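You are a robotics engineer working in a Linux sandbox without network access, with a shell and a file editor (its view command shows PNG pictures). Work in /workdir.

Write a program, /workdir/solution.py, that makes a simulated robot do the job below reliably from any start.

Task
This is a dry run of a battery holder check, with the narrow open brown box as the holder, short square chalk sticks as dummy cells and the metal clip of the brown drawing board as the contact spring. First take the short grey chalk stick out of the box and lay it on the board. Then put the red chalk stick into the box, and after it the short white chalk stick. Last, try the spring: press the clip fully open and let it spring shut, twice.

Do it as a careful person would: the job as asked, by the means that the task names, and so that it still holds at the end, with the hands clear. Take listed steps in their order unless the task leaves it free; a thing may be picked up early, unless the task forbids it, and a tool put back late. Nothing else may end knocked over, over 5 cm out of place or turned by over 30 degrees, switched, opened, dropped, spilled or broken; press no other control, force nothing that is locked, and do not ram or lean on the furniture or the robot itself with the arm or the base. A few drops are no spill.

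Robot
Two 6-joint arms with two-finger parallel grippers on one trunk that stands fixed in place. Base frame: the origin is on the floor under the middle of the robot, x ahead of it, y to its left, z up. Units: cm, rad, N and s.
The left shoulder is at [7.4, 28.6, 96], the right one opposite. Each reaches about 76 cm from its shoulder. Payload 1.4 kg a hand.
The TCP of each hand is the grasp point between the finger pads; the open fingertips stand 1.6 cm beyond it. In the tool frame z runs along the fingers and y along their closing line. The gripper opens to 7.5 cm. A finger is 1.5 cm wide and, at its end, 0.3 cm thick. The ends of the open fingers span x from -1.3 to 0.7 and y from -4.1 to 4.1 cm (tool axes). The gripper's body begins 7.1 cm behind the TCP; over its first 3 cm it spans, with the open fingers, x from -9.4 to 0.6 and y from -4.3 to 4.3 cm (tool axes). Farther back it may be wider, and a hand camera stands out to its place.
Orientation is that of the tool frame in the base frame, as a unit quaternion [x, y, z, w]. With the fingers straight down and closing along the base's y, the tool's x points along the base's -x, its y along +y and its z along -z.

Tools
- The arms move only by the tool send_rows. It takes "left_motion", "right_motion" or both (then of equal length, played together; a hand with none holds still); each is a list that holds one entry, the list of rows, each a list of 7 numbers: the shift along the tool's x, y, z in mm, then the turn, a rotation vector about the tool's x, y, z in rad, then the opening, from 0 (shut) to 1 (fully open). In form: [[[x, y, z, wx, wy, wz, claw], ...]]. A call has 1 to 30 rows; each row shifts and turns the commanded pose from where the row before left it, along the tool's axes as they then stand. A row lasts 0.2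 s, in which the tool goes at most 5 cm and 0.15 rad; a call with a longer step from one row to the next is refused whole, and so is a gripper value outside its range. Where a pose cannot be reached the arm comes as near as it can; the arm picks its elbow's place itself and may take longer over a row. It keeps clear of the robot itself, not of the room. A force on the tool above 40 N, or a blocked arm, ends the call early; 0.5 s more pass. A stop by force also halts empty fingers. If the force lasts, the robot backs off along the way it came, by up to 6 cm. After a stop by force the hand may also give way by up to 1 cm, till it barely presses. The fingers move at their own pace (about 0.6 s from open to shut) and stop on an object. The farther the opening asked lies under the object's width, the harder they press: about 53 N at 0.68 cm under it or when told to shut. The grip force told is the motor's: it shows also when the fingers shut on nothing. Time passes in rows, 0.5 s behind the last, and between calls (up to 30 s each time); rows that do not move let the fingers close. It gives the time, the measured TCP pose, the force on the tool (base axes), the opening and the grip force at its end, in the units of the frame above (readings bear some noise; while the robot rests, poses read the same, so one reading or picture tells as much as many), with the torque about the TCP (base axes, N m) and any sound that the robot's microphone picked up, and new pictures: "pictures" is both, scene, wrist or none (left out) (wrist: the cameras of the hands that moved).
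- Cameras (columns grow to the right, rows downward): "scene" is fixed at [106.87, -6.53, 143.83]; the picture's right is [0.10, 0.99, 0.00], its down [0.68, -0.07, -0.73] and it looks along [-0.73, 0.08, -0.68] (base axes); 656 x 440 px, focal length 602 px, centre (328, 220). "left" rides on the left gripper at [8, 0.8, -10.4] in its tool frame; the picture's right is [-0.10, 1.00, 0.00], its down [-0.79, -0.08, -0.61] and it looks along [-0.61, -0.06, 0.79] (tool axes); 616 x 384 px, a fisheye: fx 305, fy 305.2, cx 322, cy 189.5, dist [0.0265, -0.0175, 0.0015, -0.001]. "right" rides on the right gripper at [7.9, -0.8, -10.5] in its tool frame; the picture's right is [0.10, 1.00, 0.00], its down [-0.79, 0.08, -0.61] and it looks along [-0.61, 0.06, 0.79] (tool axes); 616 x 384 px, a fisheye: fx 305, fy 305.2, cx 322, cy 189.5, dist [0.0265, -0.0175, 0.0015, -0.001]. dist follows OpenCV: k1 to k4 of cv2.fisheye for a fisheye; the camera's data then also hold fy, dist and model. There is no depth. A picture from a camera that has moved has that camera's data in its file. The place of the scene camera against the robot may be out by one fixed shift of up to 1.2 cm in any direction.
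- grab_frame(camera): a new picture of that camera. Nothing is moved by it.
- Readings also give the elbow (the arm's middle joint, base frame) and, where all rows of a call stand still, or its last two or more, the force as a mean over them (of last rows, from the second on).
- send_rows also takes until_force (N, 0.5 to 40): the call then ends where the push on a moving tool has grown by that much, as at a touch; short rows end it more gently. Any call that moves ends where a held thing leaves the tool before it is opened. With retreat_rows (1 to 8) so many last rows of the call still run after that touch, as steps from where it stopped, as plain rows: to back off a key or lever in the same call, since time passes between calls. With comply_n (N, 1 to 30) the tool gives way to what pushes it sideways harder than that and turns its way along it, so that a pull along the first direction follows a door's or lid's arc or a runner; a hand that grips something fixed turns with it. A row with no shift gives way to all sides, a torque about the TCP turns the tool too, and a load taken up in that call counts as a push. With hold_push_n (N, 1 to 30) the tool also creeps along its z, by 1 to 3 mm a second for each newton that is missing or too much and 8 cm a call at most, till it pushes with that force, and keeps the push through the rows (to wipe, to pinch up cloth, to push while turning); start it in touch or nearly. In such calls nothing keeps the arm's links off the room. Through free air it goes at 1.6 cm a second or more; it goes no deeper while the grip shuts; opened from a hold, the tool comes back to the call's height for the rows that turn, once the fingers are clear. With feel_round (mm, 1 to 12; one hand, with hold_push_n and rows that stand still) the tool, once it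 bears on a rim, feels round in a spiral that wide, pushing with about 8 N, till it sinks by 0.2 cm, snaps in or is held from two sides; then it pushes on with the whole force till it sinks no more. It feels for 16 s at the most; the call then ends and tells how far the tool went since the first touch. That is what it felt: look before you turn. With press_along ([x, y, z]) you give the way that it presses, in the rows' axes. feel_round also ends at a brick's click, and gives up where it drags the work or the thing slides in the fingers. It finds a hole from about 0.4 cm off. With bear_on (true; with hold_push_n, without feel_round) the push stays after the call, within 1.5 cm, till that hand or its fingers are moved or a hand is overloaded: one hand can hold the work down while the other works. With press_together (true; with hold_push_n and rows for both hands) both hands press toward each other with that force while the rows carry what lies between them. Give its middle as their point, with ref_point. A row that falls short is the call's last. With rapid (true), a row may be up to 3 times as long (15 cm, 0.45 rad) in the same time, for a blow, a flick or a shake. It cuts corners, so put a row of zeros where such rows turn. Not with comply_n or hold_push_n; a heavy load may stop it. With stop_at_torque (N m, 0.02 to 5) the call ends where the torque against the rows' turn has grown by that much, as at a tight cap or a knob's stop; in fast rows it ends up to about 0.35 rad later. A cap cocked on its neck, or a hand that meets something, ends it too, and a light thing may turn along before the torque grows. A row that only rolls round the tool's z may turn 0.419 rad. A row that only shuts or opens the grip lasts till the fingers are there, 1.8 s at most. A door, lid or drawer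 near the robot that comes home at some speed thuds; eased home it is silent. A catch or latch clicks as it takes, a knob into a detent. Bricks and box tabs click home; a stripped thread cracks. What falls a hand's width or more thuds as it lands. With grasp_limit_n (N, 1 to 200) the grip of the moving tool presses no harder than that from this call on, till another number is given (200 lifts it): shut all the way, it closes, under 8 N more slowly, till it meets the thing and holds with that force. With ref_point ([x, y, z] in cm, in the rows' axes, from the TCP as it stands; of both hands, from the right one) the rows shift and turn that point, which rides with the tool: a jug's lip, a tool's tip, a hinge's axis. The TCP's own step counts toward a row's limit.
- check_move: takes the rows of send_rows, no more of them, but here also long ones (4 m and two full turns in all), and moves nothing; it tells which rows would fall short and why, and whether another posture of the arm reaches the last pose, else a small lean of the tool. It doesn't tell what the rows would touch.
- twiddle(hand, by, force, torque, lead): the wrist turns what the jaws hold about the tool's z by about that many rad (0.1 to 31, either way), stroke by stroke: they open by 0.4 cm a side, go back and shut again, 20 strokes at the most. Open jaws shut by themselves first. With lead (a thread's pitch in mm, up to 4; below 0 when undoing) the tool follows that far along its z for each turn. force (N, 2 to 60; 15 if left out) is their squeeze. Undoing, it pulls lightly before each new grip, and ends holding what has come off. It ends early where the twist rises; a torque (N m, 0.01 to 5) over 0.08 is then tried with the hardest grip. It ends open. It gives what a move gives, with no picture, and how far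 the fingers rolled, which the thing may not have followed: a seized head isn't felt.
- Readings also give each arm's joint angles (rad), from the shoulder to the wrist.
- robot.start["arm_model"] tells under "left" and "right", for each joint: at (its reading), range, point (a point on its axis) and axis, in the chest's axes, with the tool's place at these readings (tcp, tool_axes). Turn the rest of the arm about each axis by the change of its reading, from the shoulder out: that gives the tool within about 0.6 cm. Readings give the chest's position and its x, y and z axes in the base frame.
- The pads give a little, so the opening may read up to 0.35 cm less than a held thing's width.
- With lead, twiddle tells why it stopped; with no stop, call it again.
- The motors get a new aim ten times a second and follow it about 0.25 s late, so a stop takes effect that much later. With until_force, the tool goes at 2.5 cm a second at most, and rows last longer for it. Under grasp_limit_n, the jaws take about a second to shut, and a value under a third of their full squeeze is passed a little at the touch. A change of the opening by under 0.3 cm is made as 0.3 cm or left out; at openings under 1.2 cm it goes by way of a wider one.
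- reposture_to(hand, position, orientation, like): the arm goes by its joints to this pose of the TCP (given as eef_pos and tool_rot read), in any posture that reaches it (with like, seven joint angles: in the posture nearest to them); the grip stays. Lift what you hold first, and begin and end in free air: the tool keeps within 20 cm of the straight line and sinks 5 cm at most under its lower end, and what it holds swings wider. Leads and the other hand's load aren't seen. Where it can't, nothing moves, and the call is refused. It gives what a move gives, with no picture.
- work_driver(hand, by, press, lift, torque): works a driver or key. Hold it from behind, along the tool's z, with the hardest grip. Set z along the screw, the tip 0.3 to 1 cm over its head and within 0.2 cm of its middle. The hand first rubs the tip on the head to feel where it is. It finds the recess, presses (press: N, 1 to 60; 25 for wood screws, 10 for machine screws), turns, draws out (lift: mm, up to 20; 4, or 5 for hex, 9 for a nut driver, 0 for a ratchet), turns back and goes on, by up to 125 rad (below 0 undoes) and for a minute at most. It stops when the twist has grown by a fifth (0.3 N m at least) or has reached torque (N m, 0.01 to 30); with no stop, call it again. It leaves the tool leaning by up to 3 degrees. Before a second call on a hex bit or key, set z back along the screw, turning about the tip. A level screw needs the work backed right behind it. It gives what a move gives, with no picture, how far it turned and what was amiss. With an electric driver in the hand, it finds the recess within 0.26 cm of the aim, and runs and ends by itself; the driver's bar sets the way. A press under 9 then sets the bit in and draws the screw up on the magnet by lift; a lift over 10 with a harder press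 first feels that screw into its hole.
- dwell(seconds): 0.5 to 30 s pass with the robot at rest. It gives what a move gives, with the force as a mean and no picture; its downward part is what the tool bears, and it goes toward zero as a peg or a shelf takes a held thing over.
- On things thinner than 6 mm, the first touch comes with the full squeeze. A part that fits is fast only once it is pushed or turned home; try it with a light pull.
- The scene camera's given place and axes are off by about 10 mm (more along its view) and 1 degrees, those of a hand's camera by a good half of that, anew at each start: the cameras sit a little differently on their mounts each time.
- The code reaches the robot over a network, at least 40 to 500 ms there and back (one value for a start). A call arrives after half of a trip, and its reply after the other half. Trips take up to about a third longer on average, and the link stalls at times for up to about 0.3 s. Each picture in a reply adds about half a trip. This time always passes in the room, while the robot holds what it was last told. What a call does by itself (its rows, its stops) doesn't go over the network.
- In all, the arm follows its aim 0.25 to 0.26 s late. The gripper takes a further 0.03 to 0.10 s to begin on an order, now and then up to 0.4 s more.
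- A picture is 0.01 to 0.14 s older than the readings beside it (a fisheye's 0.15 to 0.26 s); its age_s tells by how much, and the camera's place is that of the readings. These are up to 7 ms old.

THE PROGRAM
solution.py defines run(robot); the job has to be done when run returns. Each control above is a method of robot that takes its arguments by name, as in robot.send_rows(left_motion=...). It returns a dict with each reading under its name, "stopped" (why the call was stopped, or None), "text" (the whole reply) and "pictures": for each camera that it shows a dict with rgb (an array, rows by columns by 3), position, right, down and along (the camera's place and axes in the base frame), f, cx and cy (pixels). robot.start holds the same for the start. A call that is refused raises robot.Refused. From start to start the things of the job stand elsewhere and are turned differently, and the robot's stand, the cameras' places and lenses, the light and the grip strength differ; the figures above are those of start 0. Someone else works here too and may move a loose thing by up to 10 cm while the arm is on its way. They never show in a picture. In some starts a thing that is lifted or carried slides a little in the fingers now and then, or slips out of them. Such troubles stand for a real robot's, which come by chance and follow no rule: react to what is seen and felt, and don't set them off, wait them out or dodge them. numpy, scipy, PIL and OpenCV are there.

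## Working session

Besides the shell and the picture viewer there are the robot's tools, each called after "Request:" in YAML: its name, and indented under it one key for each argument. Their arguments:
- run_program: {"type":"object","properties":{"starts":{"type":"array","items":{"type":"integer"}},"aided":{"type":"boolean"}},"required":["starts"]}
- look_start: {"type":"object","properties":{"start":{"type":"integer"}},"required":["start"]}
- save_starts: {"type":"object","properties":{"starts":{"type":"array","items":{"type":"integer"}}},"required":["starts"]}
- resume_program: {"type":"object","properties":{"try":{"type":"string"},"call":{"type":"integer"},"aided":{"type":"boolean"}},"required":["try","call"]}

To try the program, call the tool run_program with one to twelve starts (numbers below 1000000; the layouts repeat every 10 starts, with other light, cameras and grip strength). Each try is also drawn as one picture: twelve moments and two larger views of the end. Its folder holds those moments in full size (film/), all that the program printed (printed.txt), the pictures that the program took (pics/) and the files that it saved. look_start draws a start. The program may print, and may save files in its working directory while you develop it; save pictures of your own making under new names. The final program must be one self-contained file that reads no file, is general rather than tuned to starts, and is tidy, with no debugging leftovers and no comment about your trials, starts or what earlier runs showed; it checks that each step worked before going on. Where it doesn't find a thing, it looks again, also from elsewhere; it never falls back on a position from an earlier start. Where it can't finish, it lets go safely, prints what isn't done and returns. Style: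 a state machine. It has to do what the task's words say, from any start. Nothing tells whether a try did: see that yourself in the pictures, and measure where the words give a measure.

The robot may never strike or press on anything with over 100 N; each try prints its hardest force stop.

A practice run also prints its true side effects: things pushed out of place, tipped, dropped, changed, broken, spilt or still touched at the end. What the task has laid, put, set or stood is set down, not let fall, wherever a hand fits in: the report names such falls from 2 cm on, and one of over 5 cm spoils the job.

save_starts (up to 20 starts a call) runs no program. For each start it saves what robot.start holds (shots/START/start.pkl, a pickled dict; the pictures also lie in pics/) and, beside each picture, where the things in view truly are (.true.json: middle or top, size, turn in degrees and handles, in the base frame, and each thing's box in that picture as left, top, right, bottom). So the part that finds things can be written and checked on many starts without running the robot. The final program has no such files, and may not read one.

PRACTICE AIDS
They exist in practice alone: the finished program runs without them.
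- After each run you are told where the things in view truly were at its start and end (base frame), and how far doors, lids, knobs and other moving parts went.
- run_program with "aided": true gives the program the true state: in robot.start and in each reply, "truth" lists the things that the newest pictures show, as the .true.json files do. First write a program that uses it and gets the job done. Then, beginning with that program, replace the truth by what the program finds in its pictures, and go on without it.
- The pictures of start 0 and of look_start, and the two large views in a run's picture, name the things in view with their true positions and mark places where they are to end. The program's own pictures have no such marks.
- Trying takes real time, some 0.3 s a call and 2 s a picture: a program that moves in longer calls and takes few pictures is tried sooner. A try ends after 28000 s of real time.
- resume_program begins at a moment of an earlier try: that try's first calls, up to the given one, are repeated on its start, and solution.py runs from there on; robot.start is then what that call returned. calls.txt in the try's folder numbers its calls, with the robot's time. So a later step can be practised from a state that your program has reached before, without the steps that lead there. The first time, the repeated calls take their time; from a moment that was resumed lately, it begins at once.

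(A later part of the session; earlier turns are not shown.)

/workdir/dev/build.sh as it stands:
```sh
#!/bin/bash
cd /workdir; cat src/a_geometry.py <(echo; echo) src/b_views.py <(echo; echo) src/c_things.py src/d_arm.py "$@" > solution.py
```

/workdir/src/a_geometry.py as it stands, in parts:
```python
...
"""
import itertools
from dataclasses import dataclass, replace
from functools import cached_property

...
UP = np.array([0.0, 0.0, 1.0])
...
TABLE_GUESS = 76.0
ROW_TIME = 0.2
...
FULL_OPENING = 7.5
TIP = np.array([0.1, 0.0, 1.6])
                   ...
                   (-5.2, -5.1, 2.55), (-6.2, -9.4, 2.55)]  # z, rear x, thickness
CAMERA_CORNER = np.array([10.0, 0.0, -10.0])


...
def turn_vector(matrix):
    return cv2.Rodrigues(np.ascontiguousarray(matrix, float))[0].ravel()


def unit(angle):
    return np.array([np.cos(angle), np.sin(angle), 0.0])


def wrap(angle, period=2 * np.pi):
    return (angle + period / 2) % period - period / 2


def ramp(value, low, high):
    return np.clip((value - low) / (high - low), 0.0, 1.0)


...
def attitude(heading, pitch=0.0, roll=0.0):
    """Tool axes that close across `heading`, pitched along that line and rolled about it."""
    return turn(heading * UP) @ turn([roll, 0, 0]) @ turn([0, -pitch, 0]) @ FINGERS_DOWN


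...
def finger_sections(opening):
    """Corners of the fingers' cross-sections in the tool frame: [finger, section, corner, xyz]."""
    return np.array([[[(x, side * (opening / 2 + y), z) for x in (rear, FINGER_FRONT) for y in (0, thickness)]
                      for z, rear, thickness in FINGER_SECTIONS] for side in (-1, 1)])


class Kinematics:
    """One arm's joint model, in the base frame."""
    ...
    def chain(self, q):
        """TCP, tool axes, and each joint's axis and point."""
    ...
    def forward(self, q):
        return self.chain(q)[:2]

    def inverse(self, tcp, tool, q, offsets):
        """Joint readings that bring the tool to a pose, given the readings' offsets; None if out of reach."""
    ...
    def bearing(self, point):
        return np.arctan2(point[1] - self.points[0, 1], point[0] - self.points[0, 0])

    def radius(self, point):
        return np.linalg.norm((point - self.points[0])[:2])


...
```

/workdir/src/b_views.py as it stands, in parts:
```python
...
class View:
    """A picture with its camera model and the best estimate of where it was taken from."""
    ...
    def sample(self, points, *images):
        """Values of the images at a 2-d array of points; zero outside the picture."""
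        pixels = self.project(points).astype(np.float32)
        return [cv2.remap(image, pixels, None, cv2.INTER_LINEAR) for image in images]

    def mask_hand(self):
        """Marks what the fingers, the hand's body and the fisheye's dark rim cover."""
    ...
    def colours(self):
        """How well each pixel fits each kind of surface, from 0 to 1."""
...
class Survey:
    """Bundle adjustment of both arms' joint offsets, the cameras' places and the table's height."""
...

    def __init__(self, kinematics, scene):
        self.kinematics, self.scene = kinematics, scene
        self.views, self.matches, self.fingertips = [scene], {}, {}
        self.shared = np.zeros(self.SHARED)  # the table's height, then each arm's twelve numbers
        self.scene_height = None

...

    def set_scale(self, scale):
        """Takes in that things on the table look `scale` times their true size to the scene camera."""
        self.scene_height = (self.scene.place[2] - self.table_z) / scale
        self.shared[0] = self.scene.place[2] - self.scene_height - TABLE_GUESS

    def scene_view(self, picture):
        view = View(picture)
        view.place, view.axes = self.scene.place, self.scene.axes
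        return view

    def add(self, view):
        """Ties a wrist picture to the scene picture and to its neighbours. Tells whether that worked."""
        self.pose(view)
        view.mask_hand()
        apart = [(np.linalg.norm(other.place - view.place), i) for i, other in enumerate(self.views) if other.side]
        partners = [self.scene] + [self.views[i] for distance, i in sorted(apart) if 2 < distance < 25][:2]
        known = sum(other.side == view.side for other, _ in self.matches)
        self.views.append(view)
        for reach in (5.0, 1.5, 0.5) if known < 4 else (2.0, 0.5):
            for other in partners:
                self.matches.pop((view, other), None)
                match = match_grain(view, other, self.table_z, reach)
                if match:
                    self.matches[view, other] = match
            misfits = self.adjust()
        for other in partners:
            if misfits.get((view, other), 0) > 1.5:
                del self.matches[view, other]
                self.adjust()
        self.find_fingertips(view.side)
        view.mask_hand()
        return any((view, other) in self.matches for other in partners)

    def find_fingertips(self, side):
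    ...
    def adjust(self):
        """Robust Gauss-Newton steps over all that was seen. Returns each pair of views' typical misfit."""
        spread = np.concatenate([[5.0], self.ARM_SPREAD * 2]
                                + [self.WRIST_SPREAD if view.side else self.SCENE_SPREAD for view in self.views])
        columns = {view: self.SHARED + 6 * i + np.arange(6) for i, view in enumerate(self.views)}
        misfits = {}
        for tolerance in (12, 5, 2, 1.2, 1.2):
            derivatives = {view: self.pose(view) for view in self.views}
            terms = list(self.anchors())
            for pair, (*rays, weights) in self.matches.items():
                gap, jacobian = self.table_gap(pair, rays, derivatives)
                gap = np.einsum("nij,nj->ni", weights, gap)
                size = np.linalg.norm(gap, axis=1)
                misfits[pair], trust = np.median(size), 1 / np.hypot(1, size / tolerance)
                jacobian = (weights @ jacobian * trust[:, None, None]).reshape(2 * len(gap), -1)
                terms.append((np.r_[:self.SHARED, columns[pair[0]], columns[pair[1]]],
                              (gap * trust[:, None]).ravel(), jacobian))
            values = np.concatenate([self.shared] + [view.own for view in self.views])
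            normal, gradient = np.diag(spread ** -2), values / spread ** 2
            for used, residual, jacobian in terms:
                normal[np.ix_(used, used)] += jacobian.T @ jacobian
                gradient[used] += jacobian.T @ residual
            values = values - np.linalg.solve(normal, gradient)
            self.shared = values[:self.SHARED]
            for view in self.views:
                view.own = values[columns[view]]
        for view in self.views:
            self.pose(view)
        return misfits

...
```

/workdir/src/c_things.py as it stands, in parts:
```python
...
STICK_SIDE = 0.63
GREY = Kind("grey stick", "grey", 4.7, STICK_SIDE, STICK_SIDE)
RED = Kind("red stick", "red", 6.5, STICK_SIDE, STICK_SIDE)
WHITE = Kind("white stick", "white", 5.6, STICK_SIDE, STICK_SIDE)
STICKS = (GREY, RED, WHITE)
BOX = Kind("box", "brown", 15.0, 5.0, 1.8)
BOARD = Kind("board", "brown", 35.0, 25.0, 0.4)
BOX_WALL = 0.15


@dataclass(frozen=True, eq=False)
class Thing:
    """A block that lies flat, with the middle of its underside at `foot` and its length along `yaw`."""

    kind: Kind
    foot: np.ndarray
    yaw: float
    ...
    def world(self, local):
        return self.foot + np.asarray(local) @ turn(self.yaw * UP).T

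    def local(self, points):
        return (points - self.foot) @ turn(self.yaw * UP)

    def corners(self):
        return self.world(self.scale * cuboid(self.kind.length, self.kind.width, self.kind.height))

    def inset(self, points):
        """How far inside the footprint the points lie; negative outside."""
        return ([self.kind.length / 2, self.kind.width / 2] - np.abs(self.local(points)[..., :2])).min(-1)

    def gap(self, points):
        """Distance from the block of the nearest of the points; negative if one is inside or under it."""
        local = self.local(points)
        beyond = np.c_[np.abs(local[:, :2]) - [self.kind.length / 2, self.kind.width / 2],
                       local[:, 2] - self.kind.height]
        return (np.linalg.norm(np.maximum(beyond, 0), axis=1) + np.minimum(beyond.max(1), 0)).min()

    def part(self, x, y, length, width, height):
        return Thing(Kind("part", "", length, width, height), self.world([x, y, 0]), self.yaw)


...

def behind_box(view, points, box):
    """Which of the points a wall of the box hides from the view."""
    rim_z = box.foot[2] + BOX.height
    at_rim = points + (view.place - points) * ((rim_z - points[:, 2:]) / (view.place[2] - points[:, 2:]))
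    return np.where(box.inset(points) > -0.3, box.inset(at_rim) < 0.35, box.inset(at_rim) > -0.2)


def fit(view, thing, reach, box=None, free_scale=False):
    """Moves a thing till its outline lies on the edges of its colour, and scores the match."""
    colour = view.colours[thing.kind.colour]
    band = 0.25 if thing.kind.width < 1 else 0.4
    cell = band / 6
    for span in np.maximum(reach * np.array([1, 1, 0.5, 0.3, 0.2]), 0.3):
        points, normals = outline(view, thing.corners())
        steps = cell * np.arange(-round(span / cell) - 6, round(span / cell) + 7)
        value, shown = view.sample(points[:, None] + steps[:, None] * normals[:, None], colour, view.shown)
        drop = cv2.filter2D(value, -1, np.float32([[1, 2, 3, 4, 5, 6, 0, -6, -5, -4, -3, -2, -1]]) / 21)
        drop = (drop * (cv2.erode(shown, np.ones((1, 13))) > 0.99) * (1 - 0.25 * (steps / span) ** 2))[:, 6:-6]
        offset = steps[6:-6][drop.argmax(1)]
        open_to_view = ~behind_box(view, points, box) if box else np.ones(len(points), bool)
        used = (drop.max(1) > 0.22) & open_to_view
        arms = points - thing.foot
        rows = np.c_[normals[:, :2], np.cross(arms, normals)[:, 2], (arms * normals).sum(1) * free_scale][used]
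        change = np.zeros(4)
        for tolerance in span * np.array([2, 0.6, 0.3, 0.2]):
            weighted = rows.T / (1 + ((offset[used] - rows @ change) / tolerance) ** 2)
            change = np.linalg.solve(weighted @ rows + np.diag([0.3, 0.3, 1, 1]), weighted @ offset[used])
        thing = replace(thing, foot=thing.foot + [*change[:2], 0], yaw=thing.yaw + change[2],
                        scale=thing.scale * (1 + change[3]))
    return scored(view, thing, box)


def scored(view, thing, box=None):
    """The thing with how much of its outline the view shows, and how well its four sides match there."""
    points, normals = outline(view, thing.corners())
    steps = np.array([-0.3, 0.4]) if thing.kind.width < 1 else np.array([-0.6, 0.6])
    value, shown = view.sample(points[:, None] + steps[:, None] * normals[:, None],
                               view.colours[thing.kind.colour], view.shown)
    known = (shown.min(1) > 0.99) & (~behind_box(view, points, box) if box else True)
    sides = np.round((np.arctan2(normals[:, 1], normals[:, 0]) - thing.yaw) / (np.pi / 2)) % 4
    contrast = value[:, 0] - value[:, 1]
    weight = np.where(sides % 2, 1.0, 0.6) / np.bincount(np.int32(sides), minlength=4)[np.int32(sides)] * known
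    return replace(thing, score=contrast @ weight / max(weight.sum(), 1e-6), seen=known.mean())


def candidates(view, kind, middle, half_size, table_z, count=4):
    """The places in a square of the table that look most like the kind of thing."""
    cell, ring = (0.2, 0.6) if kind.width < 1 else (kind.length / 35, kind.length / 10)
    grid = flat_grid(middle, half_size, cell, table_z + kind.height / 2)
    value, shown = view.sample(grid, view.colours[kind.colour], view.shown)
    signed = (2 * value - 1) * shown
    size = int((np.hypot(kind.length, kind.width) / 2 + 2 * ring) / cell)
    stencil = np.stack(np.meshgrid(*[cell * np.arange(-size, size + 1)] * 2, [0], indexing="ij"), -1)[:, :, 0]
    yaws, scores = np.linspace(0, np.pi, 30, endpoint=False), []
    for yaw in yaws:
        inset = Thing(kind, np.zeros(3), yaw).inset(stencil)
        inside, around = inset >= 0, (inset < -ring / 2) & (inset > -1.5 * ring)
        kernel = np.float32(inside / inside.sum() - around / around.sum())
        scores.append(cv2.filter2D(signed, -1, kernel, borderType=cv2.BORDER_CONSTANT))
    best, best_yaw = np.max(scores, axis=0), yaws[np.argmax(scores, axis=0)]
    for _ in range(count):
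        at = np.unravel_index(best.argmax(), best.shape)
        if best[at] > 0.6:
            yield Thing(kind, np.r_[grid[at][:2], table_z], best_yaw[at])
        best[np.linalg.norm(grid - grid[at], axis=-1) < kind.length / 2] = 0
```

```bash
cd /workdir; cat > src/d_arm.py <<'E'
# -------------------------------------------------------------------------------------- arms

class Setback(Exception):
    """A step did not work and has to be tried again."""


@dataclass(frozen=True, eq=False)
class Stance:
    """Where the point between the fingertips is to be, and how the hand is to stand there."""

    tip: np.ndarray
    heading: float
    pitch: float = 0.0
    roll: float = 0.0

    @property
    def tool(self):
        return attitude(self.heading, self.pitch, self.roll)

    def moved(self, shift):
        return replace(self, tip=self.tip + shift)

    def at_height(self, z):
        return self.moved((z - self.tip[2]) * UP)

    def fingers(self, opening):
        """Points all over the fingers' lower ends."""
        sections = finger_sections(opening)[:, :4]
        rings = np.concatenate(np.linspace(sections[:, :-1], sections[:, 1:], 6), axis=1)
        points = np.linspace(rings[:, :, :2], rings[:, :, 2:], 6).reshape(-1, 3)
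        return self.tip + (points - TIP) @ self.tool.T

    def resting_on(self, z, opening):
        return self.moved((z - self.fingers(opening)[:, 2].min()) * UP)


class Arm:
    """One arm, steered by the true pose of its fingertips, with its joints' friction made up for."""

    FRICTION = np.radians([0.17, 0.8, 0.4, 0.25, 0.2, 0.3])  # how far each joint trails its aim
    WRIST_SWING = 1.95
    LEANS = sorted(itertools.product(np.arange(0, 0.75, 0.06), np.arange(0, 0.55, 0.06)),
                   key=lambda lean: np.hypot(lean[0], 1.6 * lean[1]))

    def __init__(self, robot, side, survey):
        self.robot, self.side, self.survey = robot, side, survey
        self.kinematics = survey.kinematics[side]
        self.outside = 1 if side == "left" else -1
        self.read(robot.start)
        self.aim, self.aim_known, self.claw = self.q, False, FULL_OPENING
        self.own_shift = np.zeros(3)
        self.stance = Stance(self.tip, 0.0)

    def read(self, reply):
        self.reply = reply
        self.q = np.array(reply[f"{self.side}_joint angles"])[self.kinematics.joints]
        self.opening = reply[f"{self.side}_gripper_width"]

    @property
    def offsets(self):
        return self.survey.arm(self.side)[0]

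    @property
    def tip(self):
        return self.pose(self.q)[0]

    def pose(self, q):
        tcp, tool = self.kinematics.forward(q + self.offsets)
        return tcp + tool @ TIP + self.own_shift, tool

    def solve(self, stance):
        seed = self.q.copy()
        seed[0], seed[5] = self.kinematics.bearing(stance.tip), wrap(self.kinematics.bearing(stance.tip) - stance.heading)
        return self.kinematics.inverse(stance.tip - self.own_shift - stance.tool @ TIP, stance.tool, seed, self.offsets)

    def reaching(self, stance, headroom=0.0, keep_pitch=False):
        """The stance with the least further lean that brings it, and the way up from it, into reach; or None."""
        outward = wrap(self.kinematics.bearing(stance.tip) - stance.heading)
        if abs(outward) > self.WRIST_SWING:
            return None
        for pitch, roll in self.LEANS:
            if not (keep_pitch and pitch) and stance.pitch + pitch < 0.8:
                leaned = replace(stance, pitch=stance.pitch + pitch, roll=stance.roll + np.copysign(roll, outward))
                if all(self.solve(leaned.moved(rise * UP)) is not None for rise in {headroom, 0.0}):
                    return leaned
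        return None

    def joints_for(self, stance):
        leaned = self.reaching(stance)
        if leaned is None:
            raise Setback(f"a pose is out of the {self.side} arm's reach")
        return self.solve(leaned)

    def path(self, first, last, speed):
        """Joint angles, row by row, that take the fingertips along a straight line."""
        (start, start_tool), (end, end_tool) = self.pose(first), self.pose(last)
        angle = max(np.linalg.norm(turn_vector(end_tool @ start_tool.T)), np.abs(last - first).max() / 1.2)
        count = int(np.ceil(max(np.linalg.norm(end - start) / (speed * ROW_TIME), angle / 0.11, 1)))
        for share in np.arange(1, count + 1) / count:
            q = first + share * (last - first)
            for _ in range(4):
                tcp, tool, axes, points = self.kinematics.chain(q + self.offsets)
                tip = tcp + tool @ TIP
                error = start + share * (end - start) - tip - self.own_shift
                q = q + np.linalg.pinv(np.cross(axes, tip - points).T) @ error
                q = np.clip(q, self.kinematics.low, self.kinematics.high)
            yield q

    def eased(self, aims):
        """The aims, with more put between those that lie too far apart for one row."""
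        for first, last in zip([self.aim] + aims, aims):
            (start, start_tool), (end, end_tool) = self.kinematics.forward(first), self.kinematics.forward(last)
            size = max(np.linalg.norm(end - start) / 4.0, np.linalg.norm(turn_vector(end_tool @ start_tool.T)) / 0.135)
            yield from np.linspace(first, last, int(size) + 2)[1:]

    def send(self, aims, **options):
        """Plays joint aims as rows. Raises Setback if the arm does not get through them."""
        aims = list(self.eased(aims))
        while aims:
            rows, poses = [], [self.kinematics.forward(aim) for aim in [self.aim] + aims[:30]]
            for (start, start_tool), (end, end_tool) in zip(poses, poses[1:]):
                step = np.r_[10 * (end - start) @ start_tool, turn_vector(start_tool.T @ end_tool)]
                rows.append([*step.tolist(), self.claw / FULL_OPENING])
            self.read(self.robot.send_rows(**{f"{self.side}_motion": [rows]}, **options))
            self.aim, aims = aims[:30][-1], aims[30:]
            if self.reply["stopped"] or "out of reach" in self.reply["text"]:
                self.aim, self.aim_known, self.stance = self.q, False, replace(self.stance, tip=self.tip)
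                raise Setback(self.reply["stopped"] or f"the {self.side} arm fell short")

    def go(self, *stances, speed=12.0, opening=None):
        """Moves through the stances on straight lines and comes to rest."""
        self.claw = self.claw if opening is None else opening
        q, lead, aims = self.q, np.clip(self.aim - self.q, -self.FRICTION, self.FRICTION), []
        for goal in [self.joints_for(stance) for stance in stances]:
            for step in self.path(q, goal, speed):
                lead = np.clip(lead + 5 * (step - q), -self.FRICTION, self.FRICTION)
                q = step
                aims.append(q + lead)
        self.stance = stances[-1]
        self.send(aims + aims[-1:])

    def travel(self, stance, level, **options):
        """Goes to a stance, crossing no lower than the given height."""
        way = []
        if np.linalg.norm((stance.tip - self.tip)[:2]) > 2 or abs(stance.heading - self.stance.heading) > 0.3:
            ends = (replace(self.stance, tip=self.tip), stance)
            way = [end.at_height(level) for end in ends if end.tip[2] < level - 0.3]
        self.go(*way, stance, **options)

    def bear(self, stance, speed):
        """Moves the aim on to a stance beyond what the fingers touch, without letting up."""
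        self.send(list(self.path(self.aim, self.joints_for(stance), speed)))

    def touch_down(self, stance):
        """Lowers the fingertips till they bear lightly on what is under them. Returns how far above the stance."""
        self.go(stance.moved(0.8 * UP), stance.moved(-1.1 * UP), speed=4.0)
        if self.tip[2] < stance.tip[2] - 0.6:
            self.bear(stance.moved(-2.0 * UP), 4.0)
        return self.tip[2] - stance.tip[2]

    def let_up(self):
        self.send([self.q])

    def set_opening(self, opening, **options):
        self.claw = opening
        self.send([self.aim] * 4, **options)

    def rise(self, z, **options):
        here = replace(self.stance, tip=self.tip)
        self.go(here.at_height(max(z, here.tip[2])), **options)

    def settle_aim(self):
        """Makes the commanded pose known again by an absolute move to where the hand is. Only in free air."""
        tcp, tool = self.kinematics.forward(self.q)
        self.aim, like = self.q, np.zeros(7)
        like[self.kinematics.joints] = self.q
        self.read(self.robot.reposture_to(hand=self.side, position=tcp.tolist(), like=like.tolist(),
                                          orientation=Rotation.from_matrix(tool).as_quat().tolist()))
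        self.aim_known = True

    def park(self):
        rest = Stance(self.kinematics.points[0] + [19, 10 * self.outside, 5], 0.0)
        if np.linalg.norm(self.tip - rest.tip) > 3:
            self.travel(rest, self.survey.table_z + 10, speed=15.0, opening=FULL_OPENING)

    def picture(self):
        """A picture from the resting hand, placed by the arm's model."""
        self.send([self.aim], pictures="wrist")
        view = View(self.reply["pictures"][self.side], self.side, self.q, self.opening)
        self.survey.pose(view)
        view.mask_hand()
        return view

    def surveyed_picture(self):
        """A picture whose place is refined by the table's grain, and the hand's with it."""
        view = self.picture()
        self.survey.add(view)
        self.own_shift = self.own_shift + view.tcp + view.tool @ TIP - self.tip
        return view


E
cat > src/e_bench.py <<'E'
# ------------------------------------------------------------------------ what lies where

class Bench:
    """The latest known places of the things on the table. The board's yaw points to its clip."""

    SURE, LIKELY = 0.6, 0.3

    def __init__(self, survey):
        self.survey, self.things = survey, {}
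        self.held = None

    def support_z(self, point):
        rises = [rise for kind, rise in ((BOX, BOX_WALL), (BOARD, BOARD.height))
                 if kind in self.things and self.things[kind].inset(point) > 0]
        return self.survey.table_z + max(rises, default=0.0)

    def refit(self, view, thing, reach):
        if thing.kind not in STICKS:
            return fit(view, thing.at_height(self.survey.table_z), reach)
        return fit(view, thing.at_height(self.support_z(thing.foot)), reach, self.things.get(BOX))

    def sightings(self, view, kind, middle, half_size):
        """What looks like the kind of thing in a square of the table, the most convincing first."""
        found = [self.refit(view, guess, 0.6 if kind in STICKS else 1.5)
                 for guess in candidates(view, kind, middle, half_size, self.survey.table_z)]
        if kind is BOARD:
            found = [facing_clip(view, board) for board in found]
        found = [thing for thing in found if thing.score > self.LIKELY and thing.seen > 0.3 and self.plausible(thing)]
        return sorted(found, key=lambda thing: -thing.score)

    def plausible(self, thing):
        if min(arm.radius(thing.foot) for arm in self.survey.kinematics.values()) > FARTHEST:
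            return False
        if thing.kind not in STICKS:
            return True
        on_clip = thing.kind is not RED and any(part.inset(thing.foot) > -0.5 for part in self.clip_parts())
        return not on_clip and all(other.inset(thing.foot) < 0 for other in self.other_sticks(thing.kind)
                                   if other.score > self.SURE)

    def update(self, view):
        """Follows the things that a wrist picture shows well, and forgets those that have left their place."""
        for kind in (BOARD, BOX, *STICKS):
            thing = self.things.get(kind)
            if thing is None or kind is self.held or np.linalg.norm((thing.foot - view.place)[:2]) > 20 + kind.length / 2:
                continue
            fitted = self.refit(view, thing, 1.2)
            if fitted.seen < (0.2 if kind is BOARD else 0.45):
                continue
            if fitted.score > self.SURE:
                self.things[kind] = fitted
            elif not self.discover(view, kind, thing.foot, 14) and fitted.seen > 0.7 and fitted.score < self.LIKELY:
                del self.things[kind]

    def discover(self, view, kind, middle, half_size):
        """Takes the thing's place from a picture if that is beyond doubt."""
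        for thing in self.sightings(view, kind, middle, half_size + kind.length / 2)[:1]:
            if thing.score > self.SURE and thing.seen > 0.45:
                self.things[kind] = thing
                return True
        return False

    def other_sticks(self, kind):
        return [self.things[other] for other in STICKS if other is not kind and other in self.things]

    def clip_parts(self):
        return [self.things[BOARD].part(*part) for part in CLIP_PARTS] if BOARD in self.things else []

    def obstacles(self, kind):
        """All that stands up around a stick."""
        things = self.other_sticks(kind) + self.clip_parts()
        if BOX in self.things:
            x, y = (BOX.length - BOX_WALL) / 2, (BOX.width - BOX_WALL) / 2
            things += [self.things[BOX].part(sign * x, 0, BOX_WALL, BOX.width, BOX.height) for sign in (-1, 1)]
            things += [self.things[BOX].part(0, sign * y, BOX.length, BOX_WALL, BOX.height) for sign in (-1, 1)]
        return things

    def in_place(self, kind):
        """Whether a stick lies wholly in or on what it is meant for."""
        stick, home = self.things.get(kind), self.things.get(HOMES[kind])
        if stick is None or home is None:
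            return False
        return home.inset(stick.corners()).min() > (1.0 if home.kind is BOARD else -0.1)


def clearance(points, obstacles):
    return min((obstacle.gap(points) for obstacle in obstacles), default=np.inf)


@dataclass(frozen=True)
class Grip:
    """How to take a stick: `ahead` is how far its middle lies beyond the fingertips."""

    stance: Stance
    opening: float
    ahead: float


def plan_grip(arm, bench, stick):
    """The reachable grip across a stick that leaves the fingers most room."""
    obstacles, options = bench.obstacles(stick.kind), []
    if BOARD in bench.things and bench.things[BOARD].inset(stick.foot) < 0:
        obstacles.append(bench.things[BOARD])
    for heading in (wrap(stick.yaw), wrap(stick.yaw + np.pi)):
        facing = np.cos(heading - arm.kinematics.bearing(stick.foot)) > 0.7
        least_pitch = 0.3 if stick.kind is GREY and facing else 0.0
        middle = arm.reaching(Stance(stick.foot, heading, least_pitch), headroom=LOW_HOVER)
        if middle is None:
            continue
        for ahead, opening in itertools.product(np.arange(-1.5, 1.6, 0.25), (2.8, 2.0, 1.5)):
            stance = middle.moved(-ahead * unit(heading)).resting_on(stick.foot[2], opening)
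            room = min(clearance(stance.fingers(opening), obstacles), 0.8)
            merit = (room + 0.15 * opening - 0.2 * abs(ahead) - abs(middle.roll)
                     - 0.05 * abs(heading - arm.stance.heading))
            options.append((merit, Grip(stance, opening, ahead)))
    if not options:
        raise Setback(f"the {stick.kind.name} is out of reach")
    return max(options, key=lambda option: option[0])[1]


def plan_into_box(arm, bench, kind, grip):
    """The stance that lays the held stick along the box, clear of all else and toward one end."""
    box, obstacles, options = bench.things[BOX], bench.obstacles(kind), []
    floor = bench.support_z(box.foot)
    for heading, end in itertools.product((wrap(box.yaw), wrap(box.yaw + np.pi)), (-1, 1)):
        farthest = box.world([4.0 * end, 0, 0]) + [0.7, 0, 0] - grip.ahead * unit(heading)
        leaned = arm.reaching(Stance(farthest, heading, grip.stance.pitch), LOW_HOVER)
        if leaned is None:
            continue
        for along, across in itertools.product(np.arange(0, 4.3, 0.25), np.arange(-1.25, 1.3, 0.25)):
            stick = Thing(kind, box.world([along * end, across, BOX_WALL]), heading)
            stance = replace(leaned, tip=stick.foot - grip.ahead * unit(heading)).resting_on(floor, STICK_SIDE)
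            edges = np.linspace(stick.corners()[:4], stick.corners()[4:], 20).reshape(-1, 3)
            rooms = np.array([clearance(edges, obstacles), clearance(stance.fingers(RELEASE_OPENING), obstacles)])
            merit = (min(rooms.min(), 0.8) + 0.1 * np.minimum(rooms, 1.2).sum() + 0.15 * along * (kind is RED)
                     - 0.5 * abs(leaned.roll) - 3 * (leaned.pitch - grip.stance.pitch)
                     - 0.02 * abs(heading - arm.stance.heading))
            options.append((merit, stance))
    if not options:
        raise Setback("the box is out of reach")
    return max(options, key=lambda option: option[0])[1]


def plan_onto_board(arm, bench, kind, grip):
    """The reachable stance that lays the held stick nearest to the board's middle."""
    board, obstacles = bench.things[BOARD], bench.obstacles(kind)
    spots = [board.world([x, y, BOARD.height]) for x in np.arange(-12, 12.1, 1.5) for y in np.arange(-7.5, 7.6, 1.5)]
    spots = sorted((spot for spot in spots if clearance(spot[None], obstacles) > 5.5),
                   key=lambda spot: -board.inset(spot) + 0.01 * np.linalg.norm(spot - board.foot))
    for more_pitch in (0.0, 0.12, 0.25):
        for spot in spots:
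            heading = arm.kinematics.bearing(spot)
            stance = Stance(spot - grip.ahead * unit(heading), heading, grip.stance.pitch + more_pitch)
            if all(arm.solve(stance.moved(shift)) is not None for shift in (LOW_HOVER * UP, unit(heading))):
                return stance.resting_on(spot[2], STICK_SIDE)
    raise Setback("the board is out of reach")


E
cat > src/f_job.py <<'E'
# --------------------------------------------------------------------------------------- job

class Job:
    """The state machine: each state is a method that returns the next one, or None at the end."""

    TRIES = 10

    def __init__(self, robot):
        self.robot = robot
        kinematics = {side: Kinematics(robot.start, side) for side in ("left", "right")}
        self.survey = Survey(kinematics)
        self.arms = {side: Arm(robot, side, self.survey) for side in kinematics}
        self.bench = Bench(self.survey)
        self.arm = self.arms["right"]
        self.kind = self.grip = self.target = None
        self.laid, self.presses, self.setbacks = [], 0, 0

    def run(self):
        state = self.begin
        while state:
            try:
                state = state()
            except (Setback, self.robot.Refused) as reason:
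                print(f"setback in {state.__name__}: {reason}")
                self.setbacks += 1
                state = self.recover if self.setbacks <= self.TRIES else self.give_up

    # States of the job as a whole.

    def begin(self):
        for arm in self.arms.values():
            arm.park()
            arm.settle_aim()
        self.survey.begin(View(self.robot.grab_frame(camera="scene")["pictures"]["scene"]))
        for kind in (BOARD, BOX):
            self.bench.discover(self.survey.scene, kind, WORK_MIDDLE, WORK_HALF_SIZE)
        box = self.bench.things.get(BOX)
        self.calibrate(box.foot + [-8, -5, 0] if box else WORK_MIDDLE + [0, -18, 0])
        for kind in (BOARD, BOX, *STICKS):
            self.bench.things.pop(kind, None)
            for view in self.survey.views:
                if self.bench.discover(view, kind, WORK_MIDDLE, WORK_HALF_SIZE):
                    break
        return self.choose_step

    def choose_step(self):
        self.kind = next((kind for kind in STICKS if kind not in self.laid), None)
        if self.kind:
            return self.find_stick
        return self.find_clip if self.presses < 2 else self.finish

    def recover(self):
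        """Frees the hand and takes the job up again where it stands."""
        self.let_go()
        return self.choose_step if self.survey.views else self.begin

    def finish(self):
        for arm in self.arms.values():
            arm.park()
        print("The job is done.")

    def give_up(self):
        with suppress(Setback, self.robot.Refused):
            self.let_go()
            self.arm.park()
        undone = [f"{kind.name} to the {HOMES[kind].name}" for kind in STICKS if kind not in self.laid]
        print("Not done:", ", ".join(undone + [f"{2 - self.presses} of 2 presses of the clip"] * (self.presses < 2)))

    # States that move a stick.

    def find_stick(self):
        self.take_arm(self.arms["right"])
        self.inspect(self.kind)
        if self.bench.in_place(self.kind):
            self.laid.append(self.kind)
            self.setbacks = 0
            return self.choose_step
        if HOMES[self.kind] not in self.bench.things:
            self.inspect(HOMES[self.kind])
            return self.find_stick
        return self.align_with_stick

    def align_with_stick(self):
        self.grip = plan_grip(self.arm, self.bench, self.known(self.kind))
        for _ in range(4):
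            hover = self.grip.stance.moved(LOW_HOVER * UP)
            hover = hover.at_height(max(hover.tip[2], self.level_over(hover.tip, hover.tip)))
            self.arm.travel(hover, self.survey.table_z + HIGH_HOVER, speed=8.0, opening=self.grip.opening)
            self.look()
            self.grip = plan_grip(self.arm, self.bench, self.known(self.kind))
            if self.is_over(self.grip.stance):
                return self.grasp
        raise Setback(f"the hand does not come to rest over the {self.kind.name}")

    def grasp(self):
        self.arm.claw = self.grip.opening
        if self.arm.touch_down(self.grip.stance) > 0.9:
            raise Setback(f"the fingers do not get down beside the {self.kind.name}")
        self.arm.set_opening(0.0, grasp_limit_n=GRIP_FORCE)
        self.check_hold()
        self.bench.held = self.kind
        return self.lift

    def lift(self):
        self.arm.rise(self.survey.table_z + LOW_HOVER, speed=4.0)
        self.look_at_hold()
        return self.carry

    def carry(self):
        plan = plan_onto_board if HOMES[self.kind] is BOARD else plan_into_box
        for attempt in range(5):
            self.known(HOMES[self.kind])
            self.target = plan(self.arm, self.bench, self.kind, self.grip)
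            if attempt and self.is_over(self.target):
                return self.set_down
            level = self.level_over(self.arm.tip, self.target.tip)
            self.arm.travel(self.target.at_height(self.level_over(self.target.tip, self.target.tip)), level, speed=8.0)
            self.look_at_hold()
        raise Setback(f"the hand does not come to rest over the {HOMES[self.kind].name}")

    def set_down(self):
        if self.arm.touch_down(self.target) > 1.0:
            raise Setback(f"the {self.kind.name} does not get down to the {HOMES[self.kind].name}")
        self.release()
        return self.find_stick

    # States that try the clip.

    def find_clip(self):
        self.take_arm(self.arms["left"])
        if BOARD not in self.bench.things:
            self.inspect(BOARD)
        self.calibrate(self.known(BOARD).world([BOARD.length / 2, 0, 0]))
        for attempt in range(5):
            board = self.known(BOARD)
            self.target = self.arm.reaching(Stance(board.world(CLIP_TOUCH), wrap(board.yaw)), headroom=LOW_HOVER)
            if self.target is None:
                raise Setback("the clip is out of reach")
            if attempt and self.is_over(self.target):
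                return self.press_clip
            self.arm.travel(self.target.moved(2.0 * UP), self.survey.table_z + HIGH_HOVER, speed=8.0, opening=0.0)
            self.look()
        raise Setback("the hand does not come to rest over the clip")

    def press_clip(self):
        board = self.known(BOARD)
        self.arm.touch_down(self.target)
        shut = jaw_height(self.arm.picture(), board)
        heights = [self.arm.tip[2]]
        for depth in np.arange(2.0, DEEPEST_AIM, 1.0):
            share = ramp(heights[0] - heights[-1], -0.3, CLIP_STROKE[1])
            self.arm.bear(self.target.moved((0.2 + share * CLIP_STROKE[0]) * unit(board.yaw) - depth * UP), 3.0)
            heights.append(self.arm.tip[2])
            rise = jaw_height(self.arm.picture(), board) - shut
            DEBUG("press", depth, board.local(self.arm.tip), rise)
            if heights[-1] < self.target.tip[2] - CLIP_STROKE[1] - 0.9:
                raise Setback("the fingers slid off the clip")
            if len(heights) > 2 and rise > 0.9 and heights[-3] - heights[-1] < 0.25:
                return self.release_clip
        raise Setback("the clip does not open fully")

    def release_clip(self):
        self.arm.go(self.target.moved(2.5 * UP), speed=20.0)
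        height = jaw_height(self.look(), self.known(BOARD))
        DEBUG("released", height)
        if not abs(height - JAW_SHUT) < 0.6:
            raise Setback("the clip is not seen shut")
        self.presses += 1
        return self.choose_step

    # Looking.

    def look(self):
        view = self.arm.surveyed_picture()
        self.bench.update(view)
        DEBUG("look", view, self)
        return view

    def known(self, kind):
        if kind not in self.bench.things:
            raise Setback(f"the {kind.name} is not where it was")
        return self.bench.things[kind]

    def look_down_on(self, point, height, turned=0.0):
        heading = self.arm.kinematics.bearing(point) + turned
        tip = np.r_[point[:2], self.survey.table_z + height] - 0.4 * height * unit(heading)
        self.arm.travel(Stance(tip, heading), self.survey.table_z + HIGH_HOVER, opening=FULL_OPENING)
        return self.look()

    def calibrate(self, point):
        """Takes pictures around a point till the arm and its camera are well known."""
        for shift, height, turned in CALIBRATION_VIEWS:
            if self.survey.knows(self.arm.side):
                return
            self.look_down_on(point + np.multiply(shift, [1, self.arm.outside, 1]), height, turned * self.arm.outside)
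            self.take_scale()
        if not self.survey.knows(self.arm.side):
            raise Setback(f"the {self.arm.side} hand's pictures do not match the scene")

    def take_scale(self):
        boards = self.bench.sightings(self.survey.scene, BOARD, WORK_MIDDLE, WORK_HALF_SIZE + BOARD.length / 2)
        if boards and boards[0].score > Bench.SURE:
            self.survey.set_scale(fit(self.survey.scene, boards[0], 1.0, free_scale=True).scale)

    def inspect(self, kind):
        """Sees a thing from close by, searching the table for it if it is not where it was."""
        for point, turned in self.places_to_look(kind):
            view = self.look_down_on(point, HIGH_HOVER, turned)
            if self.bench.discover(view, kind, point, 14):
                return
            self.bench.things.pop(kind, None)
        raise Setback(f"the {kind.name} is not to be seen")

    def places_to_look(self, kind):
        if kind in self.bench.things:
            yield self.bench.things[kind].foot, 0.0
        self.arm.park()
        scene = self.survey.scene_view(self.robot.grab_frame(camera="scene")["pictures"]["scene"])
        for big in (BOARD, BOX):
            self.bench.discover(scene, big, WORK_MIDDLE, WORK_HALF_SIZE)
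        for thing in self.bench.sightings(scene, kind, WORK_MIDDLE, WORK_HALF_SIZE):
            yield thing.foot, 0.0

    def look_at_hold(self):
        """Checks that the stick is still held, and sees how far it has slid along the fingers."""
        self.check_hold()
        view, heading = self.look(), self.arm.stance.heading
        tip = view.tcp + view.tool @ TIP
        stick = fit(view, Thing(self.kind, tip + self.grip.ahead * unit(heading), heading), 1.2)
        DEBUG("hold", stick, (stick.foot - tip) @ unit(heading), self.grip.ahead)
        if stick.score > Bench.SURE:
            self.grip = replace(self.grip, ahead=(stick.foot - tip) @ unit(heading))
        self.bench.things[self.kind] = Thing(self.kind, tip + self.grip.ahead * unit(heading), heading)

    # Handling.

    def take_arm(self, arm):
        if arm is not self.arm:
            self.arm.park()
            self.arm = arm

    def is_over(self, stance):
        return (np.linalg.norm((stance.tip - self.arm.tip)[:2]) < 0.8
                and abs(stance.heading - self.arm.stance.heading) < 0.15)

    def level_over(self, start, end):
        """The lowest height at which a held stick clears the box and the clip between two points."""
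        way = np.linspace(start, end, 40)
        near_clip = any(part.inset(way).max() > -3.5 for part in self.bench.clip_parts()[1:])
        return self.survey.table_z + (OVER_CLIP if near_clip else LOW_HOVER)

    def check_hold(self):
        if not 0.25 < self.arm.opening < 1.0:
            raise Setback(f"the {self.kind.name} is not held")

    def release(self):
        heading = self.arm.stance.heading
        self.bench.things[self.kind] = Thing(self.kind, self.arm.tip + self.grip.ahead * unit(heading), heading)
        self.bench.held = None
        self.arm.let_up()
        self.arm.set_opening(RELEASE_OPENING)
        self.arm.rise(self.survey.table_z + LOW_HOVER, speed=4.0)

    def let_go(self):
        """Sets down what the hand holds, right where it is, and lifts the hand into free air."""
        if self.bench.held and self.arm.opening > 0.25:
            here = replace(self.arm.stance, tip=self.arm.tip)
            self.arm.touch_down(here.resting_on(self.bench.support_z(here.tip), STICK_SIDE))
            self.release()
        elif self.bench.held:
            self.bench.things[self.kind] = Thing(self.kind, self.arm.tip, self.arm.stance.heading)
        elif self.arm.opening > 0.1:
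            self.arm.set_opening(max(self.arm.opening, RELEASE_OPENING))
        self.bench.held = None
        self.arm.rise(self.survey.table_z + HIGH_HOVER, speed=6.0)
        if not self.arm.aim_known:
            self.arm.settle_aim()


def run(robot):
    Job(robot).run()
E
python - <<'E'
s=open('/workdir/src/a_geometry.py').read()
s=s.replace("import itertools\n","import itertools\nfrom contextlib import suppress\n")
s=s.replace("CAMERA_CORNER = np.array([10.0, 0.0, -10.0])\n",'''
# The way of working.
WORK_MIDDLE, WORK_HALF_SIZE, FARTHEST = np.array([48.0, 0.0, 0.0]), 36.0, 68.0
LOW_HOVER, OVER_CLIP, HIGH_HOVER = 3.1, 4.4, 7.0  # heights of the fingertips over the table
GRIP_FORCE, RELEASE_OPENING = 18, 1.4
DEEPEST_AIM = 11.5
CALIBRATION_VIEWS = [((-5, 2, 0), 15, 0.0), ((0, -2, 0), 11, -0.9), ((3, 2, 0), 8, 0.7),
                     ((-3, 8, 0), 12, 0.3), ((0, 12, 0), 9, -0.4), ((-6, 4, 0), 17, -0.3)]  # shift, height, turn
''')
open('/workdir/src/a_geometry.py','w').write(s)

s=open('/workdir/src/b_views.py').read()
s=s.replace('''    def __init__(self, kinematics, scene):
        self.kinematics, self.scene = kinematics, scene
        self.views, self.matches, self.fingertips = [scene], {}, {}
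''','''    def __init__(self, kinematics):
        self.kinematics, self.scene = kinematics, None
        self.views, self.matches, self.fingertips = [], {}, {}
''')
s=s.replace('''    def set_scale(self, scale):''','''    def begin(self, scene):
        self.scene, self.views = scene, [scene]

    def knows(self, side):
        """Whether the fingertips were seen and three of the hand's pictures are tied to others."""
        return side in self.fingertips and len({view for view, _ in self.matches if view.side == side}) >= 3

    def set_scale(self, scale):''')
s=s.replace('''        self.shared[0] = self.scene.place[2] - self.scene_height - TABLE_GUESS
''','''        self.adjust()
''')
s=s.replace('''neighbours. Tells whether that worked."""
        self.pose(view)
        view.mask_hand()
''','''neighbours."""
''').replace('''        return any((view, other) in self.matches for other in partners)
''','').replace("(5.0, 1.5, 0.5) if","(7.0, 1.5, 0.5) if").replace("[[5.0], self.ARM","[[2.0], self.ARM")
open('/workdir/src/b_views.py','w').write(s)

s=open('/workdir/src/c_things.py').read()
s=s.replace('''BOX_WALL = 0.15
''','''BOX_WALL = 0.15
HOMES = {GREY: BOARD, RED: BOX, WHITE: BOX}

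# The clip, in the board's frame.
CLIP_PARTS = [(14.5, 0.0, 5.0, 9.0, 1.9), (16.7, 0.0, 1.8, 5.8, 3.3)]  # x, y, length, width, height: jaw and tail
CLIP_TOUCH = (17.25, 0.0, 3.25)
CLIP_STROKE = (0.62, 1.25)  # how far the tail's edge goes outward and down
JAW_WIDTH, JAW_SHUT = 9.0, 1.3
''')
s=s.replace('''    def corners(self):''','''    def at_height(self, z):
        return replace(self, foot=np.r_[self.foot[:2], z])

    def corners(self):''')
a=s.index('def behind_box'); b=s.index('def fit(')
s=s[:a]+'''def hidden(view, thing, points, box):
    """Which points of a thing's outline the clip or a wall of the box may hide from the view."""
    if thing.kind is BOARD:
        return np.abs(thing.local(points)[:, 1]) < JAW_WIDTH / 2 + 1
    if box is None:
        return np.zeros(len(points), bool)
    rim_z = box.foot[2] + BOX.height
    at_rim = points + (view.place - points) * ((rim_z - points[:, 2:]) / (view.place[2] - points[:, 2:]))
    return np.where(box.inset(points) > -0.3, box.inset(at_rim) < 0.35, box.inset(at_rim) > -0.2)


'''+s[b:]
s=s.replace('''        open_to_view = ~behind_box(view, points, box) if box else np.ones(len(points), bool)
        used = (drop.max(1) > 0.22) & open_to_view
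''','''        used = (drop.max(1) > 0.22) & ~hidden(view, thing, points, box)
''').replace("(~behind_box(view, points, box) if box else True)","~hidden(view, thing, points, box)")
a=s.index('    sides = np.round'); b=s.index('def candidates')
s=s[:a]+'''    sides = np.round((np.arctan2(normals[:, 1], normals[:, 0]) - thing.yaw) / (np.pi / 2)) % 4
    contrast = value[:, 0] - value[:, 1]
    matches = [contrast[side].mean() for side in known & (sides == np.arange(4)[:, None]) if side.sum() > 2] or [0.0]
    return replace(thing, score=0.6 * np.mean(matches) + 0.4 * min(matches), seen=known.mean())


'''+s[b:]
s=s.rstrip()+'''


def board_grid(board, along, across, height):
    return board.world(np.stack(np.meshgrid(along, across, [height], indexing="ij"), -1)[:, :, 0])


def facing_clip(view, board):
    """The board, turned so that its yaw points to the end that shows more metal."""
    def metal(turned):
        return view.sample(board_grid(turned, np.arange(12.5, 16, 0.5), np.arange(-3, 3.5), 1.0),
                           view.colours["metal"])[0].mean()

    return max((board, replace(board, yaw=wrap(board.yaw + np.pi))), key=metal)


def jaw_height(view, board):
    """How high the clip's jaw stands over the table, from how wide it looks to a camera above it."""
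    cell = 0.04
    grid = board_grid(board, np.arange(10.0, 16.0, 0.1), np.arange(-8.0, 8.0, cell), JAW_SHUT)
    metal, = view.sample(grid, view.colours["metal"] * view.shown)
    width = max(np.sort((metal > 0.5).sum(1))[-3:].mean() * cell, cell)
    camera = view.place[2] - board.foot[2]
    return camera - (camera - JAW_SHUT) * JAW_WIDTH / width


'''
open('/workdir/src/c_things.py','w').write(s)
E
cat > dev/debug.py <<'E'


# ---- development only
import pickle, time
np.set_printoptions(precision=2,suppress=True,linewidth=220)
OUT=open('out.txt','w'); VIEWS=[]
NAMES={'willow charcoal box':BOX,'grey pastel stick':GREY,'sanguine pastel stick':RED,'white pastel stick':WHITE,'drawing board':BOARD}
def say(*a): print(*a,file=OUT,flush=True)
def show(t): return '%s %.1f %.1f y%.0f s%.2f v%.2f'%(t.kind.name[:4],t.foot[0],t.foot[1],np.degrees(t.yaw),t.score,t.seen)
def DEBUG(tag,*a):
    if tag=='look':
        view,job=a; S=job.survey
        say('  look#%d t%.0f'%(len(VIEWS),job.arm.reply['time_s']),job.arm.tip-[0,0,S.table_z],'err',job.arm.tip-job.arm.stance.tip,'m',[len(m[2]) for k,m in S.matches.items() if k[0] is view],'tz %.2f'%S.table_z,'|',' | '.join(show(t) for t in job.bench.things.values()))
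        tr=[t for t in job.arm.reply.get('truth',[]) if t['name'] in NAMES and 'centre' in t]
        if tr: say('      true:',' | '.join('%s %s y%s t%s'%(t['name'][:4],t['centre'],t['yaw'],t.get('tilt')) for t in tr))
        VIEWS.append(dict(pic=job.arm.reply['pictures'][view.side],side=view.side,q=view.q,opening=view.opening,place=view.place,axes=view.axes,tcp=view.tcp,tool=view.tool,table_z=S.table_z,things={t.kind.name:(t.foot,t.yaw,t.score) for t in job.bench.things.values()},truth=tr,held=job.bench.held and job.bench.held.name))
    else: say('  ',tag,*[show(x) if isinstance(x,Thing) else np.round(x,2) for x in a])
def _wrap(name):
    f=getattr(Job,name)
    def g(self):
        a=self.arm; say(name,self.kind and self.kind.name,'t%.0f'%a.reply['time_s'],'tip',a.tip-[0,0,self.survey.table_z],'w',a.opening,'hpr',np.degrees([a.stance.heading,a.stance.pitch,a.stance.roll]),'F',a.reply[a.side+'_force'])
        try: return f(self)
        except Exception as e: say('  !!',repr(e)); raise
    g.__name__=name; setattr(Job,name,g)
for _n in STATES.split(): _wrap(_n)
_run=run
def run(robot):
    try: _run(robot)
    finally: pickle.dump(VIEWS,open('views.pkl','wb'))
E
sed -i 's/^for _n in STATES.split()/for _n in "begin choose_step recover finish give_up find_stick align_with_stick grasp lift carry set_down find_clip press_clip release_clip".split()/' dev/debug.py
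dev/build.sh src/e_bench.py src/f_job.py dev/debug.py; python -c "import ast;ast.parse(open('solution.py').read())"
```

```text
(no output)
```

Request:
run_program:
  starts: [0]
  aided: true

```text
start 0: the program ran to its end; ended at 127 s after 69 calls; force stops 0; side effects: pastel sanguine broken; picture: runs/007_start0/film.png
truly, at the start (base frame, cm): grey pastel stick middle [63.0, -19.0, 76.5], turned 0.0 degrees; drawing board top [49.8, 16.4, 76.4], turned -176.0 degrees; sanguine pastel stick middle [43.8, -15.2, 76.3], turned -47.0 degrees; willow box top [63.0, -19.0, 76.1], turned -90.0 degrees; white pastel stick middle [52.5, -20.3, 76.3], turned 3.0 degrees; drawing board clip middle [50.9, 1.0, 77.4], turned to -0.0 degrees (shut 0.0, open 32.0); drawing board middle [49.9, 15.2, 76.9], turned -176.0 degrees; willow charcoal box middle [63.0, -19.0, 76.9], turned -90.0 degrees
truly, at the end (base frame, cm): grey pastel stick middle [48.2, 9.8, 76.7], turned 43.0 degrees; drawing board top [49.8, 16.4, 76.4], turned -176.0 degrees; sanguine pastel stick middle [824.9, -515.2, -5999.7], turned -46.0 degrees; willow box top [62.9, -19.0, 76.1], turned -86.0 degrees; white pastel stick middle [52.5, -20.3, 76.3], turned 3.0 degrees; drawing board clip middle [50.9, 1.0, 77.4], turned to -0.0 degrees (shut 0.0, open 32.0); drawing board middle [49.9, 15.2, 76.9], turned -176.0 degrees
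truly, parts that move: drawing board clip turns from 0 (shut) to 32 (open) degrees: -0 at the start, -0 to -0 on the way, -0 at the end
setback in grasp: the red stick is not held
setback in find_stick: the red stick is not to be seen
setback in find_stick: the red stick is not to be seen
setback in find_stick: the red stick is not to be seen
setback in find_stick: the red stick is not to be seen
setback in find_stick: the red stick is not to be seen
setback in find_stick: the red stick is not to be seen
setback in find_stick: the red stick is not to be seen
setback in find_stick: the red stick is not to be seen
setback in find_stick: the red stick is not to be seen
setback in find_stick: the red stick is not to be seen
Not done: red stick to the box, white stick to the box, 2 of 2 presses of the clip
```

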